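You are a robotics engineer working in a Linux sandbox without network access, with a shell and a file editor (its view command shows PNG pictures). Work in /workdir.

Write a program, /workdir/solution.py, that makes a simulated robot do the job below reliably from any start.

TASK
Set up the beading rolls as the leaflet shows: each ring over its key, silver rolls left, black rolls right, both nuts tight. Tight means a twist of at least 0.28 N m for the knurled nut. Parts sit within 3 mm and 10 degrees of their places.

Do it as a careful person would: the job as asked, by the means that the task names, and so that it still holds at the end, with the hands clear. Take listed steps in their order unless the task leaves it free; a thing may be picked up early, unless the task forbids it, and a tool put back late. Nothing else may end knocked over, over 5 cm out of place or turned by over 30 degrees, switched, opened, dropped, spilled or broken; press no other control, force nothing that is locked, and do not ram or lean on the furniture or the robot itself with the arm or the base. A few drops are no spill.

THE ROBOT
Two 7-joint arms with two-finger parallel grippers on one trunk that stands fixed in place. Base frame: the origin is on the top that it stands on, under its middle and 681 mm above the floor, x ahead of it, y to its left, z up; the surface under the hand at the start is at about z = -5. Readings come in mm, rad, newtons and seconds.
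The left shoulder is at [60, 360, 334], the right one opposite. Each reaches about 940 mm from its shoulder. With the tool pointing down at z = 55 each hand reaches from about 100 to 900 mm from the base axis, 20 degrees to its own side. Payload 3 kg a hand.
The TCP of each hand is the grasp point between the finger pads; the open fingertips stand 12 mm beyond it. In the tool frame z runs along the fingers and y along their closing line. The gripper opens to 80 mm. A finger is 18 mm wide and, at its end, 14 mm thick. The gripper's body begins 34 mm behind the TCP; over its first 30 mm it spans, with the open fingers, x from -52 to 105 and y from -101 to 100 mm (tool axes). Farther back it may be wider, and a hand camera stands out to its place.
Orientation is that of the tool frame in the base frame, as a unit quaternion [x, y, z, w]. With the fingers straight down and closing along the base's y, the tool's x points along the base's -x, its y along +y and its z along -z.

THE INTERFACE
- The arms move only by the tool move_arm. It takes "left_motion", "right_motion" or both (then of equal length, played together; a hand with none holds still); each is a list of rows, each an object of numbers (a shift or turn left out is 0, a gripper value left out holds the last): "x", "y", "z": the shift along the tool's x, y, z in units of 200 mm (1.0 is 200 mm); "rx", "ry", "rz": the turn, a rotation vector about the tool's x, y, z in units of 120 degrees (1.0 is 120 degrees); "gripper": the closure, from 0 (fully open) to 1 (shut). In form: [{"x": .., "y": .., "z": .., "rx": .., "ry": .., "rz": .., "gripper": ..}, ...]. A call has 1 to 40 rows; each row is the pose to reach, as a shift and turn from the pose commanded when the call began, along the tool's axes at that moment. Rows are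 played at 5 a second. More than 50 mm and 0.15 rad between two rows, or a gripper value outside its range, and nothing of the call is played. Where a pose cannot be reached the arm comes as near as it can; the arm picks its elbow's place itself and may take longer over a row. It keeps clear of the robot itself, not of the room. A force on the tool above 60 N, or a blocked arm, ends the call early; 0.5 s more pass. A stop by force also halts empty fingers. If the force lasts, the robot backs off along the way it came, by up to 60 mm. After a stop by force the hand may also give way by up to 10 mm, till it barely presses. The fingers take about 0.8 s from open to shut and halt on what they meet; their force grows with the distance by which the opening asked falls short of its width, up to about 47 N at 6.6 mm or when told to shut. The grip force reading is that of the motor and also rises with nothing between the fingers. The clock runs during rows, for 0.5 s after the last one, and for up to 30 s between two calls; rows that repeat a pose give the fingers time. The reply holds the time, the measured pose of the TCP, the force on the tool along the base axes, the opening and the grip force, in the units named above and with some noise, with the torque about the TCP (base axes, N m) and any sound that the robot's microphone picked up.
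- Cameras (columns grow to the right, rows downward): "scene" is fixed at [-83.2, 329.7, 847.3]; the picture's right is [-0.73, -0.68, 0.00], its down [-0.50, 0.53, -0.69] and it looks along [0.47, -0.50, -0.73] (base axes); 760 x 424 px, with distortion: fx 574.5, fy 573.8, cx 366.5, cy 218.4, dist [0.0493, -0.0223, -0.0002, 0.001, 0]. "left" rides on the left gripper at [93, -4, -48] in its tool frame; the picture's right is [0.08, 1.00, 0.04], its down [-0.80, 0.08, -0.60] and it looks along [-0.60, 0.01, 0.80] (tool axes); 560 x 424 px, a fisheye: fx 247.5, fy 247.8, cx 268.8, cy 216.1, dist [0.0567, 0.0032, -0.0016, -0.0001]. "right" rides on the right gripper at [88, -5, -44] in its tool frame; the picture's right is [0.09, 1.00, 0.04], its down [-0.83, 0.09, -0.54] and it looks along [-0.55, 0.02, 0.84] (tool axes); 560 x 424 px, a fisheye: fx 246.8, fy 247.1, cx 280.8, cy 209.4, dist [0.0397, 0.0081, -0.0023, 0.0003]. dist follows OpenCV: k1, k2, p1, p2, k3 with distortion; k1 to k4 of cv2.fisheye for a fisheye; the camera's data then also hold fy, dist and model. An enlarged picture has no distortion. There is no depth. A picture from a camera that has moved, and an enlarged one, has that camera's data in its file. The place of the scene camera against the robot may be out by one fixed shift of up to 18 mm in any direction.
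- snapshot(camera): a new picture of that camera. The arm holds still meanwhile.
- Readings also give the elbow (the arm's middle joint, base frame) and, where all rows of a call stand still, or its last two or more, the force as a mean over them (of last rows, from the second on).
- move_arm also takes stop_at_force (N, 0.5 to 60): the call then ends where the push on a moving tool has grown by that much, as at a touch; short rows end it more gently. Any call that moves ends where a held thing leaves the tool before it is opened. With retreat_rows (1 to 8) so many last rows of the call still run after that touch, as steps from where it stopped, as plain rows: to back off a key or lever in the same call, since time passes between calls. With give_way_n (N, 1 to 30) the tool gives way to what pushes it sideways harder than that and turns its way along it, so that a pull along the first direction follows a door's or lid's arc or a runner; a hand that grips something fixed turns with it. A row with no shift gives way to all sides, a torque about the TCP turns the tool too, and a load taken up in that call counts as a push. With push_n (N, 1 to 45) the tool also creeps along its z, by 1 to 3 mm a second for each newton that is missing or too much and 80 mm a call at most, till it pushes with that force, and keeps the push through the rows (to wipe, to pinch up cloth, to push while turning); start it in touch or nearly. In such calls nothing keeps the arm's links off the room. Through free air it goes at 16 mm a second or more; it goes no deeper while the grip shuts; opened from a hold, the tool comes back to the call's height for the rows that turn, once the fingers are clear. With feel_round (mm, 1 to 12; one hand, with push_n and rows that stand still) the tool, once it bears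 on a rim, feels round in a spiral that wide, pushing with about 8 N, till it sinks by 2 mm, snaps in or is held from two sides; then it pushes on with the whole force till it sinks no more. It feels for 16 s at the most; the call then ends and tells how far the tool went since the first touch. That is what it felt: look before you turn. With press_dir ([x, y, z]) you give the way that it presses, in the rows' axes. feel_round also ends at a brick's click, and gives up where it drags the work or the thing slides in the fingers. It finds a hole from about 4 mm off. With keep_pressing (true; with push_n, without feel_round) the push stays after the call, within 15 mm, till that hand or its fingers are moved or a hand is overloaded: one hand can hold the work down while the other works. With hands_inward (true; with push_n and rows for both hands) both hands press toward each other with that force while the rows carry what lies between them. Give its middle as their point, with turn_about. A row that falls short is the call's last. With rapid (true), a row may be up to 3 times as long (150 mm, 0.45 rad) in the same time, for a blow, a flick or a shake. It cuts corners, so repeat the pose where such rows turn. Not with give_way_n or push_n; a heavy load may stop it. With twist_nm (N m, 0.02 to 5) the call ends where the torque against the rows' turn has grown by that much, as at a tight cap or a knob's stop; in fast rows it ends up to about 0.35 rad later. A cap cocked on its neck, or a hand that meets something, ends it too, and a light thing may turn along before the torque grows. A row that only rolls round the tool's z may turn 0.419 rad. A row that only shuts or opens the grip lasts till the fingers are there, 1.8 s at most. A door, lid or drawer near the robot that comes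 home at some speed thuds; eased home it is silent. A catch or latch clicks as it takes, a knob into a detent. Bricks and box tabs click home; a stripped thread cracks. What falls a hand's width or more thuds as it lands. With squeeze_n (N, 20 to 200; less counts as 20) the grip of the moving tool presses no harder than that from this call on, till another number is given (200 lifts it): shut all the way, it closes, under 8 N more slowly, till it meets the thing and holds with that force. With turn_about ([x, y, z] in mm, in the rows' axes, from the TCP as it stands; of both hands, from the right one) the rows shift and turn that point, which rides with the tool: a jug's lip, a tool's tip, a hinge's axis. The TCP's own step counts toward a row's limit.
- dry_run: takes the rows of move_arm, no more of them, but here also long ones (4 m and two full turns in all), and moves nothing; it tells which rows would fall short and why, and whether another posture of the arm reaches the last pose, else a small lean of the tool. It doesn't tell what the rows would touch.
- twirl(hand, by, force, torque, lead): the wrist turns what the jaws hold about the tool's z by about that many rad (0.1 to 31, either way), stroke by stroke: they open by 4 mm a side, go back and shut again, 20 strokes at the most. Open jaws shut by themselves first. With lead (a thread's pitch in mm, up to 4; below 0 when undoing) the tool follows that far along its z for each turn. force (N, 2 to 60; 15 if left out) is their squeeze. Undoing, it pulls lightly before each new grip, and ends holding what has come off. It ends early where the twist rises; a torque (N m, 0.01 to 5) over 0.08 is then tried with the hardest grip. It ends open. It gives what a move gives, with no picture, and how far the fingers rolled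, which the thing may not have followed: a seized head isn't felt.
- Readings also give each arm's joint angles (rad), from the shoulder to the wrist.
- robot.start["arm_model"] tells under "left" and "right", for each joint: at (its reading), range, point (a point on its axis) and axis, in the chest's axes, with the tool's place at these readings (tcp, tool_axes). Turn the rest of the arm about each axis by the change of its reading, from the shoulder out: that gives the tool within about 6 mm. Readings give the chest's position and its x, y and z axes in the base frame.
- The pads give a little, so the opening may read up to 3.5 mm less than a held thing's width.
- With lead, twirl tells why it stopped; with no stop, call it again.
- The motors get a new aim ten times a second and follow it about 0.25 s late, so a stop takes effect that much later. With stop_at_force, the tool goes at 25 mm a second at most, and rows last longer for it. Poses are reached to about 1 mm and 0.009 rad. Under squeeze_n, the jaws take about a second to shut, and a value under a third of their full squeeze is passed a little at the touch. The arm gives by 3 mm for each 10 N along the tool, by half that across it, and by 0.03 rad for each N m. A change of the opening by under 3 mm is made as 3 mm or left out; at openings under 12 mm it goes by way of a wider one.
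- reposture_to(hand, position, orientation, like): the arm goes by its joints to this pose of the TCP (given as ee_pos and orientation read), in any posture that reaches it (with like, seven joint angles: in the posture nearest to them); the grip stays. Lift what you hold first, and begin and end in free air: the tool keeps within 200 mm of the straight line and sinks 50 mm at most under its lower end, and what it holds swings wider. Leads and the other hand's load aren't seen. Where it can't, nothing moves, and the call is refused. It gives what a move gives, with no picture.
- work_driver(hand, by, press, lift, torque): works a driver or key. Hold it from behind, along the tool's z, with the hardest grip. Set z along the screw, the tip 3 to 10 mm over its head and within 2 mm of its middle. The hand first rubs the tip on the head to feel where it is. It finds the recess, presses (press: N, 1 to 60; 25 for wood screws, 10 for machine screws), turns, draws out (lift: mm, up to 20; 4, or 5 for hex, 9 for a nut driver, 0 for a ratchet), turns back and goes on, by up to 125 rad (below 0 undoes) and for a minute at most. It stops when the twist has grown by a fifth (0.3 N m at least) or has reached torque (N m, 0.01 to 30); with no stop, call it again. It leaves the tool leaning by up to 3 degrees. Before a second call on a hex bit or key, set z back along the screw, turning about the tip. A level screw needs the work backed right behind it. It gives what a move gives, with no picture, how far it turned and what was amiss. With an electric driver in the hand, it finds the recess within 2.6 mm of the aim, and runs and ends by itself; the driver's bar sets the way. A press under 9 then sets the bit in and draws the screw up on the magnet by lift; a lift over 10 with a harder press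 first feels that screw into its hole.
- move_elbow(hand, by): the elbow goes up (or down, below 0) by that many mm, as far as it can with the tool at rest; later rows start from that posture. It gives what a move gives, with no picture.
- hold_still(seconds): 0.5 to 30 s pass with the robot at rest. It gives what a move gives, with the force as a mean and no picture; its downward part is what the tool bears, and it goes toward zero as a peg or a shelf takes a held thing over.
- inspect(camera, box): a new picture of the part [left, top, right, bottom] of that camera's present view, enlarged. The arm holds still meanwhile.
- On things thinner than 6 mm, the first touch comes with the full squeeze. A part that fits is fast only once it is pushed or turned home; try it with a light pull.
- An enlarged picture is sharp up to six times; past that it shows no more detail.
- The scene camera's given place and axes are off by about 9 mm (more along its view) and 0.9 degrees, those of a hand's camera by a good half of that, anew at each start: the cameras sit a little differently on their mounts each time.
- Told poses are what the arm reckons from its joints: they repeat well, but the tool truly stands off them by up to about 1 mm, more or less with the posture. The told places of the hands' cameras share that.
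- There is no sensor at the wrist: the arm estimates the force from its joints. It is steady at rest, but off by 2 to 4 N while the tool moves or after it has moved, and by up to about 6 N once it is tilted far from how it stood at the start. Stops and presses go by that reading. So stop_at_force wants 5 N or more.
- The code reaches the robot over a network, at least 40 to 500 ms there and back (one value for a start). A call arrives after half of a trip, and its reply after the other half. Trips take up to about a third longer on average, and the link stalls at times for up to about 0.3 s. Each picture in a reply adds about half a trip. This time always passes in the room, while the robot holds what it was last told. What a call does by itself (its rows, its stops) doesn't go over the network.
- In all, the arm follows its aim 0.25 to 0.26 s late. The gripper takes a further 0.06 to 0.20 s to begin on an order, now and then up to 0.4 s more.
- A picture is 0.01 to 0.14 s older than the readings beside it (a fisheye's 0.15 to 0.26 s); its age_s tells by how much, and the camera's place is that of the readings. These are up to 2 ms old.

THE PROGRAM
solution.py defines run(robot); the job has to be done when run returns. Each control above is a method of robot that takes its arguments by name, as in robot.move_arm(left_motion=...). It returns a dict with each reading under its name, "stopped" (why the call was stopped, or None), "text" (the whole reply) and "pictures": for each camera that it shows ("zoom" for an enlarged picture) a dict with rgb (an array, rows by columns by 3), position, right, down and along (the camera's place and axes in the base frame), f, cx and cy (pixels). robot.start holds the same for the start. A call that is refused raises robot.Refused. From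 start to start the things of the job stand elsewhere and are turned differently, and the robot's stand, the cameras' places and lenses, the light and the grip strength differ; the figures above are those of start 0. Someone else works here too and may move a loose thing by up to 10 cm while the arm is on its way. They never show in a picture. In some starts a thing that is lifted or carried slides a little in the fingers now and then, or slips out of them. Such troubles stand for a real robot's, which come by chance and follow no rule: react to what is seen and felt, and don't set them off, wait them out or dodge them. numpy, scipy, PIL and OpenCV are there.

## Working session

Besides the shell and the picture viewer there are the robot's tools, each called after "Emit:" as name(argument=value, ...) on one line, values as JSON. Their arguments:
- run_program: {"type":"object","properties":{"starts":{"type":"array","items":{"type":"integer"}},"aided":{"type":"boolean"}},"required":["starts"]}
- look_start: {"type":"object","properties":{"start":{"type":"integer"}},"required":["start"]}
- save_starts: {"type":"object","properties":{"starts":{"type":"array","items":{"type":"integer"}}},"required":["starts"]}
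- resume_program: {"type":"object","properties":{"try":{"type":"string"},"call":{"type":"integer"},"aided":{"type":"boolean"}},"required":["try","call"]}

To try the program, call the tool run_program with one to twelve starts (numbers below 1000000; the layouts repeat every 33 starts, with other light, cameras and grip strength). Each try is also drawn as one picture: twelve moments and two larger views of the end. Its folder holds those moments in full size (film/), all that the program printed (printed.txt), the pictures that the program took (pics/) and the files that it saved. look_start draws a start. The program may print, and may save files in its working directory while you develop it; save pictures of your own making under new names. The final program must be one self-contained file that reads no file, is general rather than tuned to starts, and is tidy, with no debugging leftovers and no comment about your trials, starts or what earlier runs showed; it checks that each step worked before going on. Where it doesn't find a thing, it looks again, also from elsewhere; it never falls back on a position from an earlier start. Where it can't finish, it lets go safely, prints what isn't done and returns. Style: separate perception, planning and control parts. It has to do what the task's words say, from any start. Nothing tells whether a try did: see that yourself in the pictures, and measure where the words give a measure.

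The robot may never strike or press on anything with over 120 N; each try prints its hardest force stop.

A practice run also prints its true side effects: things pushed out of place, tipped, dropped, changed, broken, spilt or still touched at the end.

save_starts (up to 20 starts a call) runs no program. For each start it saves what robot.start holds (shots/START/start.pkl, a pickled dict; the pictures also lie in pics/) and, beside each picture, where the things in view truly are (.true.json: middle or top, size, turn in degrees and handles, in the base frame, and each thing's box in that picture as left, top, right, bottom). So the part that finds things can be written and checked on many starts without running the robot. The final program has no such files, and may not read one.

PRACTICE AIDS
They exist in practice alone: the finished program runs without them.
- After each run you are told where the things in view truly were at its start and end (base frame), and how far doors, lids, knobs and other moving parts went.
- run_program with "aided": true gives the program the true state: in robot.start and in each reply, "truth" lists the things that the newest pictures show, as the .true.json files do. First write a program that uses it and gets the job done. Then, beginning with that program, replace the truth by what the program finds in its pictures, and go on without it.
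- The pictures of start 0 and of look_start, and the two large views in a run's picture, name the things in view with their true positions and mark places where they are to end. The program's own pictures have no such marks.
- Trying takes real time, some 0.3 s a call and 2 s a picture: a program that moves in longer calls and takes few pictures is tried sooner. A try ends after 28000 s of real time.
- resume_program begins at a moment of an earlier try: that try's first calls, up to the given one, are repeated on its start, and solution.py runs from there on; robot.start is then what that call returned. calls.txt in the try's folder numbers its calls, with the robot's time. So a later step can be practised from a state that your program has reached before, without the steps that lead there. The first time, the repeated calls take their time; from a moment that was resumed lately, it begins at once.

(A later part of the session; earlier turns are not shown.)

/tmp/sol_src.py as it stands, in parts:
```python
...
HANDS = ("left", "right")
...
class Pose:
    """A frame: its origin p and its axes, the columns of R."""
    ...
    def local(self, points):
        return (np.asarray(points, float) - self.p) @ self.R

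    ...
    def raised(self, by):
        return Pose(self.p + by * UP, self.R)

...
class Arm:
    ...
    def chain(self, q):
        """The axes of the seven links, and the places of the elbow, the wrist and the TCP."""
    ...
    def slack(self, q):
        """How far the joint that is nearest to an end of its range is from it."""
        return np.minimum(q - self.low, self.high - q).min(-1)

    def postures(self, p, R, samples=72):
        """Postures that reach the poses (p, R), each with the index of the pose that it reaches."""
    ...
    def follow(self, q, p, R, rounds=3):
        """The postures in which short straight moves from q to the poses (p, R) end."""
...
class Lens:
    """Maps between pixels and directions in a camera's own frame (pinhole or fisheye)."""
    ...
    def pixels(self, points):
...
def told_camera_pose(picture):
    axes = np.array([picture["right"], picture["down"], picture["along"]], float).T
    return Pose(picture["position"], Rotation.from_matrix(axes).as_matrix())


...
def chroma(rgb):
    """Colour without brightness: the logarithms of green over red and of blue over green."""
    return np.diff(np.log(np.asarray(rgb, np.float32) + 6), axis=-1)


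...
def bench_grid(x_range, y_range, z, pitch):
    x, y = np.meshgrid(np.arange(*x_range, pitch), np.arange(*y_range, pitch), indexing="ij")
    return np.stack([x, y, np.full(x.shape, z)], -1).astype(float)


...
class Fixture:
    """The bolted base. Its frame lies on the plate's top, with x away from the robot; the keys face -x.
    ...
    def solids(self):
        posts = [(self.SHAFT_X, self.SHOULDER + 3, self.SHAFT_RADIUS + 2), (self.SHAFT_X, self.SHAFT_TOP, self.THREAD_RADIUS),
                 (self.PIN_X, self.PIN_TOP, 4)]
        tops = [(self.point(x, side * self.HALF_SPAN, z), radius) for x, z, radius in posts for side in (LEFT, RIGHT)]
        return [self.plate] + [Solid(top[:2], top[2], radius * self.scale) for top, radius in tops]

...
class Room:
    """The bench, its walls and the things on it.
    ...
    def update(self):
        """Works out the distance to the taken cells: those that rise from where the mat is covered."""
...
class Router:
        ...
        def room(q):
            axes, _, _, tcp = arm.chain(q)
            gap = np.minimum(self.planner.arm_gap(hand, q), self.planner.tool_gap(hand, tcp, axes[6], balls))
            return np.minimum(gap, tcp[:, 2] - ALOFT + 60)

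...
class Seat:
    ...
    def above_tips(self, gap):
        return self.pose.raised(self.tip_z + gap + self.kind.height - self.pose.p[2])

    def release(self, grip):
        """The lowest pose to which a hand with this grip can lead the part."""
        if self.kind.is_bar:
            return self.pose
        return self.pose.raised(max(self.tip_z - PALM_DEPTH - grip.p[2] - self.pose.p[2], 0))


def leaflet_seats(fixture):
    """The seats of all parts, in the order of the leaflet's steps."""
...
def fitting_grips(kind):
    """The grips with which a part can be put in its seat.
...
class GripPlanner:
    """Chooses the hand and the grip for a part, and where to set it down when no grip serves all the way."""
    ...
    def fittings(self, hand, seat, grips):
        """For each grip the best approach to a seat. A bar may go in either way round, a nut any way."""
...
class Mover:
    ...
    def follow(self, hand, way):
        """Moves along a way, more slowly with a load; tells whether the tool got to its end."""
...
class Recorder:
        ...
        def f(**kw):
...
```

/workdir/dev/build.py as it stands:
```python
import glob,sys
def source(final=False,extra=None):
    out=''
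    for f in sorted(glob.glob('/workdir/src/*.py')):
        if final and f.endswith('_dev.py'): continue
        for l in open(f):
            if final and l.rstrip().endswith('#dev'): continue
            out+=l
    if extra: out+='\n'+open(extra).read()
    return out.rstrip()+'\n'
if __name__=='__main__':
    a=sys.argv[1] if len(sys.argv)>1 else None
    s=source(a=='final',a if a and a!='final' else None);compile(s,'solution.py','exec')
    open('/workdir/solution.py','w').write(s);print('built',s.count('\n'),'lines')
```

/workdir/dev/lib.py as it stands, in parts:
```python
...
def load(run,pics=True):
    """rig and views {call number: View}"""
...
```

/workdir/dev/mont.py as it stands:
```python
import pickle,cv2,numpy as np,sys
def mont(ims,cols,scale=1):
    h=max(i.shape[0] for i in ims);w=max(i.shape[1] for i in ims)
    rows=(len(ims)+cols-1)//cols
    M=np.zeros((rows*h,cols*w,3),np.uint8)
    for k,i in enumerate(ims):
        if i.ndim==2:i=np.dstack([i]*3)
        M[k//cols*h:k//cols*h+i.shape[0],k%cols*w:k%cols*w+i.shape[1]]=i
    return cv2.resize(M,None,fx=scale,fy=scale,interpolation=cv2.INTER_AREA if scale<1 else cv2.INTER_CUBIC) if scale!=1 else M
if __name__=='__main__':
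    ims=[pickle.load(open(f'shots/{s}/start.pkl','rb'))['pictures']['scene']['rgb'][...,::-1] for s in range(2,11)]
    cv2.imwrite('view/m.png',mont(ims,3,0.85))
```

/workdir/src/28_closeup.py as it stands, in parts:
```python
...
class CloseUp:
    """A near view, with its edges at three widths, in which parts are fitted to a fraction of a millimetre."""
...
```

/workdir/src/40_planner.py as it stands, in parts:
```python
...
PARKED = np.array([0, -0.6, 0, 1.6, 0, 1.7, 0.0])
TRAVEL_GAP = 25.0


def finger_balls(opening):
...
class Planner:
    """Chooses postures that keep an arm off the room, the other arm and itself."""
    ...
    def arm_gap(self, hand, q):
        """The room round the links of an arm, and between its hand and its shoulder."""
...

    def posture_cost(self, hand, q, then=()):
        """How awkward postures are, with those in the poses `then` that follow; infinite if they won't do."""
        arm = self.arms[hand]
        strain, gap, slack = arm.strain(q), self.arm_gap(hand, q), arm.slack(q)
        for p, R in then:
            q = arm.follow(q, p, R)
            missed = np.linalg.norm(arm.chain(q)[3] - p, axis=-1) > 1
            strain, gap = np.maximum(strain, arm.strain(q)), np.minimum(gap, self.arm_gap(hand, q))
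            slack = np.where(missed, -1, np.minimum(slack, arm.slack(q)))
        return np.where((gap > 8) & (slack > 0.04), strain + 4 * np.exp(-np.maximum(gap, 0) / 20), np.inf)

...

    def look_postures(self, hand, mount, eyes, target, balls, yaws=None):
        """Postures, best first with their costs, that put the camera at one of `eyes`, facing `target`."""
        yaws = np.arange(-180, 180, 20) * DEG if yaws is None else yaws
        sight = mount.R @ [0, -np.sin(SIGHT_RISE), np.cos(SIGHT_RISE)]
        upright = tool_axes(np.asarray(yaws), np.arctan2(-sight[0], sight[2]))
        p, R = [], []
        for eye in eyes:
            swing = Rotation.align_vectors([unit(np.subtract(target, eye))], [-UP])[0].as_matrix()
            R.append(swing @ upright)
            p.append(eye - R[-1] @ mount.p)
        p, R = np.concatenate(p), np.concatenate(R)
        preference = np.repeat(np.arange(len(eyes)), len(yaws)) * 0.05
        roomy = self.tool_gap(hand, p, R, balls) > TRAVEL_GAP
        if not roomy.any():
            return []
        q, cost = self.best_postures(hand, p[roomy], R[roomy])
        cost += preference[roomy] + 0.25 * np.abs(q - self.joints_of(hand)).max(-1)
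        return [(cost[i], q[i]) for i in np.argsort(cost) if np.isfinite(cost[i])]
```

View /workdir/view/m.png

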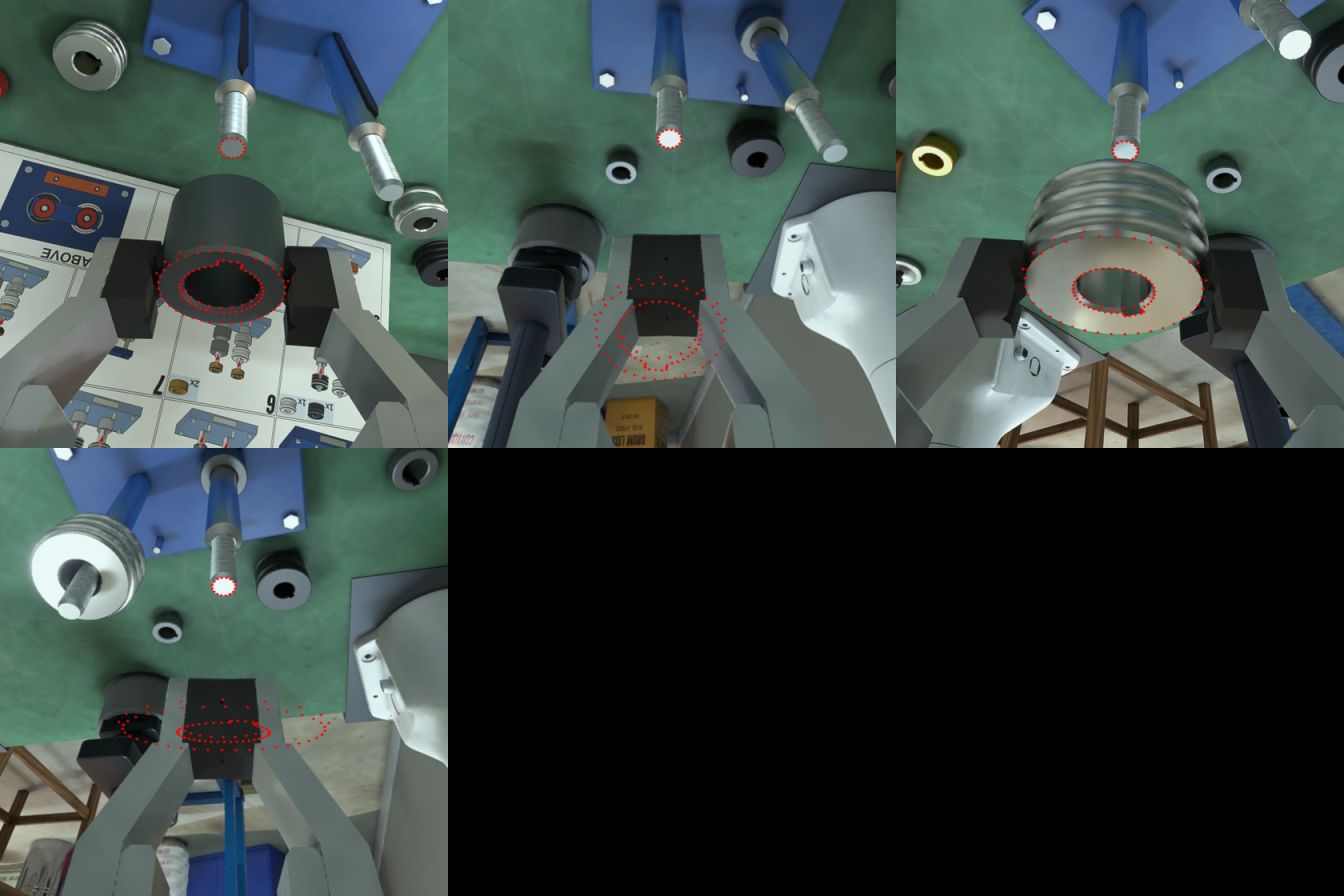

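```bash
cd /workdir
ls src; tail -25 dev/base.py; ls /tmp/*.pkl /tmp/*.npy 2>/dev/null; python3 - <<'E'
import pickle,numpy as np
np.set_printoptions(precision=3,suppress=True)
s=pickle.load(open('/workdir/shots/0/start.pkl','rb'));print(np.array(s['arm_model']['right']['range']).T)
E
```

```text
00_head.py
10_geometry.py
12_solid.py
20_camera.py
22_image.py
24_fixture.py
26_parts.py
28_closeup.py
30_room.py
40_planner.py
42_router.py
44_grips.py
50_control.py
54_mover.py
60_scout.py
95_dev.py
        if r['stopped'] or kw: s.cmd[h]=s.pose(h)
        s.say(h,f'go {np.round(p,1)} {time.time()-t:.1f}s err {np.round(s.pose(h)[0]-p,1)} {np.round(Rot.from_matrix(s.pose(h)[1]@R.T).as_rotvec(),3)}')
        return r
    def say(s,h,m=''):
        r=s.last
        print(m,'t',r['t'],r[h+'_ee_pos'],'q',r[h+'_joint angles'],'F',r[h+'_ft_force'],'w',r[h+'_gripper_width'],r['stopped'],list(r['pictures']))
    def keep(s,p,name=None):
        s.n+=1
        pickle.dump(dict(p,state={k:v for k,v in s.last.items() if k not in('pictures','text')}),open(f'pic{s.n:03d}_{name}.pkl','wb'));return p
    def snap(s,h): return s.keep(s.r.snapshot(camera=h)['pictures'][h],h)
    def zoom(s,h,box): return s.keep(s.r.inspect(camera=h,box=[int(b) for b in box])['pictures']['zoom'],h+'z')
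def project(p,P):
    R=np.array([p['right'],p['down'],p['along']]);c=(np.asarray(P,float)-p['position'])@R.T
    if p.get('model')=='fisheye':
        r=np.hypot(c[...,0],c[...,1])+1e-12;th=np.arctan2(r,c[...,2]);k=p['dist'];t2=th*th
        g=th*(1+t2*(k[0]+t2*(k[1]+t2*(k[2]+t2*k[3]))))/r
    else: g=1/c[...,2]
    return np.stack([p['f']*c[...,0]*g+p['cx'],p.get('fy',p['f'])*c[...,1]*g+p['cy']],-1)
def camnow(b,h):
    p=b.r.start['pictures'][h];p0=np.array(b.r.start[h+'_ee_pos']);R0=Rot.from_quat(b.r.start[h+'_orientation']).as_matrix()
    p1,R1=b.pose(h);D=R1@R0.T
    return dict(p,position=p1+D@(p['position']-p0),right=D@p['right'],down=D@p['down'],along=D@p['along'])
def zoomat(b,h,P,half):
    c=camnow(b,h);u,v=project(c,P);r=half/np.linalg.norm(np.array(P)-c['position'])*c['f']
    z=b.zoom(h,[max(0,u-r),max(0,v-r),min(560,u+r),min(424,v+r)]);print('zoom',u,v,r,{k:v for k,v in z.items() if k!='rgb'},z['rgb'].shape);return z
[[-2.862 -1.728 -2.862  0.105 -2.862 -0.576 -3.648]
 [ 2.862  1.728  2.862  3.037  2.862  3.124  2.077]]
```

```bash
cd /workdir && python3 - <<'E'
s=open('src/40_planner.py').read()
a=s.index('    def posture_cost');b=s.index('    def look_postures')
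s=s[:a]+'''    def course(self, hand, q, then):
        """The postures that follow from q through the poses `then`, and the greatest strain on the way."""
        arm, stages, sound = self.arms[hand], [q], True
        for p, R in then:
            stages.append(arm.follow(stages[-1], p, R))
            sound &= (np.linalg.norm(arm.chain(stages[-1])[3] - p, axis=-1) < 1) & (np.abs(stages[-1] - stages[-2]).max(-1) < 0.6)
        stages = np.array(stages)
        return stages, np.where(sound & (arm.slack(stages).min(0) > LEAST_SLACK), arm.strain(stages).max(0), np.inf)

    def crowding(self, hand, stages):
        gap = self.arm_gap(hand, stages).min(0)
        return np.where(gap > 8, 4 * np.exp(-np.maximum(gap, 0) / 20), np.inf)

    def posture_cost(self, hand, q, then=()):
        """How awkward postures are, with those in the poses `then` that follow; infinite if they won't do."""
        stages, strain = self.course(hand, q, then)
        return strain + self.crowding(hand, stages)

    def best_postures(self, hand, p, R, then=()):
        """For each pose the best posture from which the straight moves `then` can follow, and its cost."""
        best, cost = np.zeros((len(p), 7)), np.full(len(p), np.inf)
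        q, index = self.arms[hand].postures(p, R, samples=int(np.clip(4000 / len(p), 48, 360)))
        if not len(q):
            return best, cost
        stages, strain = self.course(hand, q, [(next_p[index], next_R[index]) for next_p, next_R in then])
        for _ in range(12):
            order = np.flatnonzero(strain < cost[index] - 0.3)
            if not len(order):
                break
            order = order[np.argsort(strain[order])]
            poses, first = np.unique(index[order], return_index=True)
            tried = np.full((len(p), 7), np.inf)
            tried[poses] = q[order[first]]
            each = strain[order[first]] + self.crowding(hand, stages[:, order[first]])
            better = each < cost[poses]
            best[poses[better]], cost[poses[better]] = tried[poses[better]], each[better]
            strain[np.abs(q - tried[index]).max(-1) < 0.25] = np.inf
        return best, cost

'''+s[b:]
s=s.replace("TRAVEL_GAP = 25.0\n","TRAVEL_GAP = 25.0\nLEAST_SLACK = 0.03\n")
open('src/40_planner.py','w').write(s)
E
cat > dev/t7.py <<'E'
exec(open('/workdir/dev/lib.py').read())
import time
rig,V=load('012_start8',[]);room=Room([a.shoulder for a in rig.arms.values()]);room.unseen[:]=False;room.walls=[(np.array([1.,0,0]),760),(np.array([0,-1.,0]),900)];room.update()
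pl=Planner(rig.arms,room,lambda h:PARKED);gp=GripPlanner(pl)
for x in (250,290,330,370):
  for y in (-480,-420,-360,-300,-240):
    F=Fixture(Pose((x,y,18)),1,1);room.fixed=F.solids();room.bench_z=F.bench_z;S=leaflet_seats(F);out=f'{x} {y} '
    for i in (0,1,10,11,13):
        for h in HANDS:
            c=np.array([f.cost for f in gp.fittings(h,S[i],fitting_grips(S[i].kind)[:1 if i==11 else 99])]);out+=f'{h[0]}{np.isfinite(c).sum():3d} {c.min():4.1f} '
        out+='| '
    print(out)
E
time python3 dev/t7.py
```

```text
250 -480 l  0  inf r  0  inf | l  0  inf r  0  inf | l  0  inf r  0  inf | l  0  inf r  0  inf | l  2  1.7 r  2  0.4 | 
250 -420 l  0  inf r  0  inf | l  0  inf r  0  inf | l  0  inf r  0  inf | l  1  3.7 r  0  inf | l  2  2.3 r  2  1.0 | 
250 -360 l 34  1.7 r  0  inf | l  0  inf r  0  inf | l  2  3.0 r  0  inf | l  1  1.6 r  0  inf | l  2  3.3 r  2  2.7 | 
250 -300 l 35  0.7 r  0  inf | l 33  2.1 r  0  inf | l  2  1.2 r  0  inf | l  1  0.7 r  0  inf | l  2  3.5 r  2  1.0 | 
250 -240 l 36  0.3 r  0  inf | l 35  0.9 r  0  inf | l  2  0.5 r  0  inf | l  1  0.3 r  0  inf | l  2  3.2 r  2  0.7 | 
290 -480 l  0  inf r  0  inf | l  0  inf r 34  3.5 | l  0  inf r  0  inf | l  0  inf r  0  inf | l  2  1.2 r  2  0.3 | 
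290 -420 l 34  1.7 r  0  inf | l  0  inf r  0  inf | l  0  inf r  0  inf | l  1  1.5 r  0  inf | l  2  1.8 r  2  0.6 | 
290 -360 l 35  0.9 r  0  inf | l 33  2.9 r  0  inf | l  2  1.2 r  0  inf | l  1  0.8 r  0  inf | l  2  2.5 r  2  1.8 | 
290 -300 l 36  0.5 r  0  inf | l 35  1.0 r  0  inf | l  2  0.7 r  0  inf | l  1  0.4 r  0  inf | l  2  2.4 r  2  0.7 | 
290 -240 l 36  0.2 r 32  3.2 | l 36  0.5 r  0  inf | l  2  0.4 r  2  6.2 | l  1  0.2 r  1  2.9 | l  2  2.3 r  2  0.3 | 
330 -480 l  0  inf r 33  3.8 | l  0  inf r 36  1.8 | l  0  inf r  2  2.7 | l  0  inf r  1  3.4 | l  2  1.0 r  2  0.2 | 
330 -420 l 34  2.1 r  0  inf | l  0  inf r 36  3.4 | l  0  inf r  2  5.2 | l  1  1.7 r  1  5.6 | l  2  1.4 r  2  0.4 | 
330 -360 l 36  0.4 r 25  4.0 | l  0  inf r  0  inf | l  2  0.5 r  0  inf | l  1  0.4 r  1  4.0 | l  2  1.8 r  2  0.9 | 
330 -300 l 36  0.2 r 36  2.8 | l 36  0.4 r 13  5.0 | l  2  0.4 r  2  3.2 | l  1  0.2 r  1  2.5 | l  2  1.8 r  2  0.4 | 
330 -240 l 36  0.1 r 36  1.8 | l 36  0.3 r 35  3.0 | l  2  0.2 r  2  2.3 | l  1  0.1 r  1  1.7 | l  2  1.9 r  2  0.2 | 
370 -480 l  0  inf r 36  1.4 | l  0  inf r 36  0.7 | l  0  inf r  2  1.0 | l  0  inf r  1  1.3 | l  2  0.9 r  2  0.2 | 
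370 -420 l  0  inf r 36  1.8 | l  0  inf r 36  1.3 | l  0  inf r  2  1.6 | l  0  inf r  1  1.7 | l  2  1.1 r  2  0.3 | 
370 -360 l 35  0.2 r 36  1.7 | l  0  inf r 36  1.7 | l  2  0.8 r  2  1.8 | l  1  0.2 r  1  1.6 | l  2  1.4 r  2  0.6 | 
370 -300 l 36  0.1 r 36  1.3 | l 36  0.3 r 36  1.8 | l  2  0.2 r  2  1.6 | l  1  0.1 r  1  1.2 | l  2  1.6 r  2  0.3 | 
370 -240 l 36  0.1 r 36  0.7 | l 36  0.1 r 36  1.4 | l  2  0.1 r  2  1.0 | l  1  0.1 r  1  0.7 | l  2  1.6 r  2  0.2 | 
real	0m7.787s
user	0m7.692s
sys	0m0.188s
```

```bash
cd /workdir && cat > /tmp/a.py <<'E'
exec(open('/workdir/dev/t7.py').read().split('for x in')[0])
F=Fixture(Pose((290,-420,18)),1,1);room.fixed=F.solids();room.bench_z=F.bench_z;S=leaflet_seats(F);s=S[1];g=fitting_grips(s.kind)[18];T=s.release(g)@g;arm=rig.arms['right'];rise=s.above_tips(30).p[2]-s.release(g).p[2]
q,i=arm.postures(T.raised(rise).p[None],T.R[None],360);st,c=pl.course('right',q,[(T.raised(rise/2).p,T.R),(T.p,T.R)]);print(T.p,rise,len(q),np.isfinite(c).sum())
G=pl.arm_gap('right',st)
for k in range(0,len(q),max(len(q)//30,1)): print(st[0,k],st[2,k],round(c[k],1),G[:,k])
# base places
out=[]
for n in range(33):
    S=pickle.load(open(f'/workdir/shots/{n}/start.pkl','rb'));g=bench_grid((150,550),(-700,250),15,4);tot=np.zeros(g.shape[:2])
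    for c,p in S['pictures'].items():
        L=Lens(p);loc=told_camera_pose(p).local(g);px=L.pixels(loc).astype(np.float32);t=chroma(p['rgb']);b=((t[...,1]>.3)&(t.sum(-1)>.5)).astype(np.float32)
        tot=np.maximum(tot,cv2.remap(b,px,None,1))
    d=ndimage.distance_transform_edt(ndimage.binary_fill_holes(ndimage.binary_closing(tot>.5,iterations=3)));out.append((n,*g[d>.8*d.max()].mean(0)[:2].round().astype(int).tolist(),int(d.max()*4)))
print(out)
E
python3 /tmp/a.py
```

```text
[ 300. -456.  133.] 83.0 38 0
[ 1.69  1.69 -1.95  2.97  1.22  1.75 -1.29] [ 1.78  1.64 -1.58  3.04  1.57  1.64 -1.25] inf [ -8.12 -12.8  -11.57]
[ 1.72  1.65 -1.96  2.98  1.2   1.71 -1.27] [ 1.78  1.58 -1.6   3.04  1.54  1.58 -1.25] inf [-14.59 -16.41 -11.42]
[ 1.74  1.6  -1.97  2.98  1.18  1.66 -1.26] [ 1.79  1.52 -1.61  3.04  1.52  1.52 -1.25] inf [-20.14 -19.28 -10.82]
[ 1.76  1.55 -1.98  2.98  1.16  1.62 -1.24] [ 1.79  1.46 -1.63  3.04  1.5   1.47 -1.25] inf [-24.56 -21.27 -10.69]
[ 1.78  1.51 -2.    2.99  1.14  1.58 -1.22] [ 1.79  1.41 -1.65  3.04  1.48  1.42 -1.24] inf [-27.65 -22.22 -11.41]
[ 1.8   1.47 -2.01  2.99  1.12  1.54 -1.21] [ 1.8   1.36 -1.66  3.04  1.46  1.37 -1.24] inf [-29.22 -22.   -11.91]
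[ 1.82  1.43 -2.03  3.    1.1   1.5  -1.19] [ 1.8   1.3  -1.68  3.04  1.44  1.32 -1.23] inf [-29.19 -20.54 -12.18]
[ 1.84  1.4  -2.04  3.    1.08  1.46 -1.18] [ 1.81  1.25 -1.7   3.04  1.41  1.27 -1.23] inf [-27.6  -17.86 -12.17]
[ 1.86  1.36 -2.06  3.    1.06  1.43 -1.16] [ 1.82  1.2  -1.71  3.04  1.39  1.22 -1.22] inf [-24.62 -19.78 -11.81]
[ 1.88  1.33 -2.08  3.01  1.04  1.4  -1.14] [ 1.83  1.16 -1.73  3.05  1.37  1.17 -1.21] inf [-20.9  -21.95 -11.02]
[-2.63  1.34  2.07  3.   -1.05  1.41  0.39] [-2.59  1.17  1.73  3.05 -1.37  1.18  0.45] inf [ 10.76 -20.59 -46.29]
[-2.61  1.37  2.06  3.   -1.07  1.44  0.4 ] [-2.58  1.21  1.71  3.04 -1.4   1.23  0.46] inf [  8.62 -22.95 -48.09]
[-2.59  1.41  2.04  3.   -1.09  1.47  0.42] [-2.57  1.26  1.69  3.04 -1.42  1.28  0.47] inf [  6.56 -25.19 -49.68]
[-2.57  1.44  2.02  2.99 -1.11  1.51  0.43] [-2.56  1.32  1.68  3.04 -1.44  1.33  0.47] inf [  4.58 -27.32 -51.06]
[-2.55  1.48  2.01  2.99 -1.13  1.55  0.45] [-2.56  1.37  1.66  3.04 -1.46  1.38  0.48] inf [  2.7  -29.33 -52.25]
[-2.53  1.52  1.99  2.99 -1.15  1.58  0.47] [-2.55  1.42  1.64  3.04 -1.48  1.43  0.48] inf [  0.91 -31.22 -53.24]
[-2.51  1.56  1.98  2.98 -1.16  1.63  0.48] [-2.55  1.48  1.63  3.04 -1.51  1.48  0.49] inf [ -0.78 -33.   -54.04]
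[-2.49  1.61  1.97  2.98 -1.18  1.67  0.5 ] [-2.55  1.53  1.61  3.04 -1.53  1.54  0.49] inf [ -2.36 -34.67 -54.64]
[-2.47  1.66  1.95  2.98 -1.2   1.72  0.51] [-2.54  1.59  1.59  3.04 -1.55  1.59  0.49] inf [ -3.82 -36.24 -55.03]
[-1.45 -1.69  1.2   2.97  1.22  1.75 -1.29] [-1.36 -1.64  1.56  3.04  1.57  1.64 -1.25] inf [ -8.12 -12.8  -11.57]
[-1.43 -1.65  1.18  2.98  1.2   1.71 -1.27] [-1.36 -1.58  1.54  3.04  1.54  1.58 -1.25] inf [-14.59 -16.41 -11.42]
[-1.4  -1.6   1.17  2.98  1.18  1.66 -1.26] [-1.36 -1.52  1.53  3.04  1.52  1.52 -1.25] inf [-20.14 -19.28 -10.82]
[-1.38 -1.55  1.16  2.98  1.16  1.62 -1.24] [-1.35 -1.46  1.51  3.04  1.5   1.47 -1.25] inf [-24.56 -21.27 -10.69]
[-1.36 -1.51  1.14  2.99  1.14  1.58 -1.22] [-1.35 -1.41  1.5   3.04  1.48  1.42 -1.24] inf [-27.65 -22.22 -11.41]
[-1.34 -1.47  1.13  2.99  1.12  1.54 -1.21] [-1.34 -1.36  1.48  3.04  1.46  1.37 -1.24] inf [-29.22 -22.   -11.91]
[-1.32 -1.43  1.11  3.    1.1   1.5  -1.19] [-1.34 -1.3   1.46  3.04  1.44  1.32 -1.23] inf [-29.19 -20.54 -12.18]
[-1.3  -1.4   1.1   3.    1.08  1.46 -1.18] [-1.33 -1.25  1.45  3.04  1.41  1.27 -1.23] inf [-27.6  -17.86 -12.17]
[-1.28 -1.36  1.08  3.    1.06  1.43 -1.16] [-1.32 -1.2   1.43  3.04  1.39  1.22 -1.22] inf [-24.62 -19.78 -11.81]
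[-1.26 -1.33  1.07  3.01  1.04  1.4  -1.14] [-1.31 -1.16  1.41  3.05  1.37  1.17 -1.21] inf [-20.9  -21.95 -11.02]
[ 0.51 -1.34 -1.07  3.   -1.05  1.41  0.39] [ 0.55 -1.17 -1.41  3.05 -1.37  1.18  0.45] inf [ 10.76 -20.59 -46.29]
[ 0.53 -1.37 -1.09  3.   -1.07  1.44  0.4 ] [ 0.56 -1.21 -1.43  3.04 -1.4   1.23  0.46] inf [  8.62 -22.95 -48.09]
[ 0.55 -1.41 -1.1   3.   -1.09  1.47  0.42] [ 0.57 -1.26 -1.45  3.04 -1.42  1.28  0.47] inf [  6.56 -25.19 -49.68]
[ 0.57 -1.44 -1.12  2.99 -1.11  1.51  0.43] [ 0.58 -1.32 -1.47  3.04 -1.44  1.33  0.47] inf [  4.58 -27.32 -51.06]
[ 0.59 -1.48 -1.13  2.99 -1.13  1.55  0.45] [ 0.58 -1.37 -1.48  3.04 -1.46  1.38  0.48] inf [  2.7  -29.33 -52.25]
[ 0.61 -1.52 -1.15  2.99 -1.15  1.58  0.47] [ 0.59 -1.42 -1.5   3.04 -1.48  1.43  0.48] inf [  0.91 -31.22 -53.24]
[ 0.63 -1.56 -1.16  2.98 -1.16  1.63  0.48] [ 0.59 -1.48 -1.51  3.04 -1.51  1.48  0.49] inf [ -0.78 -33.   -54.04]
[ 0.65 -1.61 -1.17  2.98 -1.18  1.67  0.5 ] [ 0.59 -1.53 -1.53  3.04 -1.53  1.54  0.49] inf [ -2.36 -34.67 -54.64]
[ 0.67 -1.66 -1.19  2.98 -1.2   1.72  0.51] [ 0.6  -1.59 -1.55  3.04 -1.55  1.59  0.49] inf [ -3.82 -36.24 -55.03]
[(0, 317, -128, 68), (1, 324, -239, 66), (2, 288, -149, 60), (3, 284, -23, 76), (4, 297, -103, 69), (5, 317, -75, 68), (6, 318, -108, 76), (7, 282, 126, 65), (8, 343, -452, 72), (9, 320, -23, 35), (10, 315, -175, 60), (11, 380, -179, 72), (12, 324, -70, 64), (13, 236, -59, 69), (14, 347, -38, 72), (15, 311, -151, 68), (16, 275, 57, 68), (17, 297, 9, 68), (18, 343, -80, 75), (19, 313, 33, 65), (20, 302, 36, 64), (21, 284, -120, 72), (22, 295, 34, 57), (23, 241, -57, 64), (24, 262, -427, 76), (25, 322, -6, 74), (26, 332, -40, 80), (27, 397, -69, 68), (28, 254, 0, 64), (29, 286, 1, 64), (30, 330, 51, 84), (31, 323, -163, 72), (32, 282, -225, 64)]
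```

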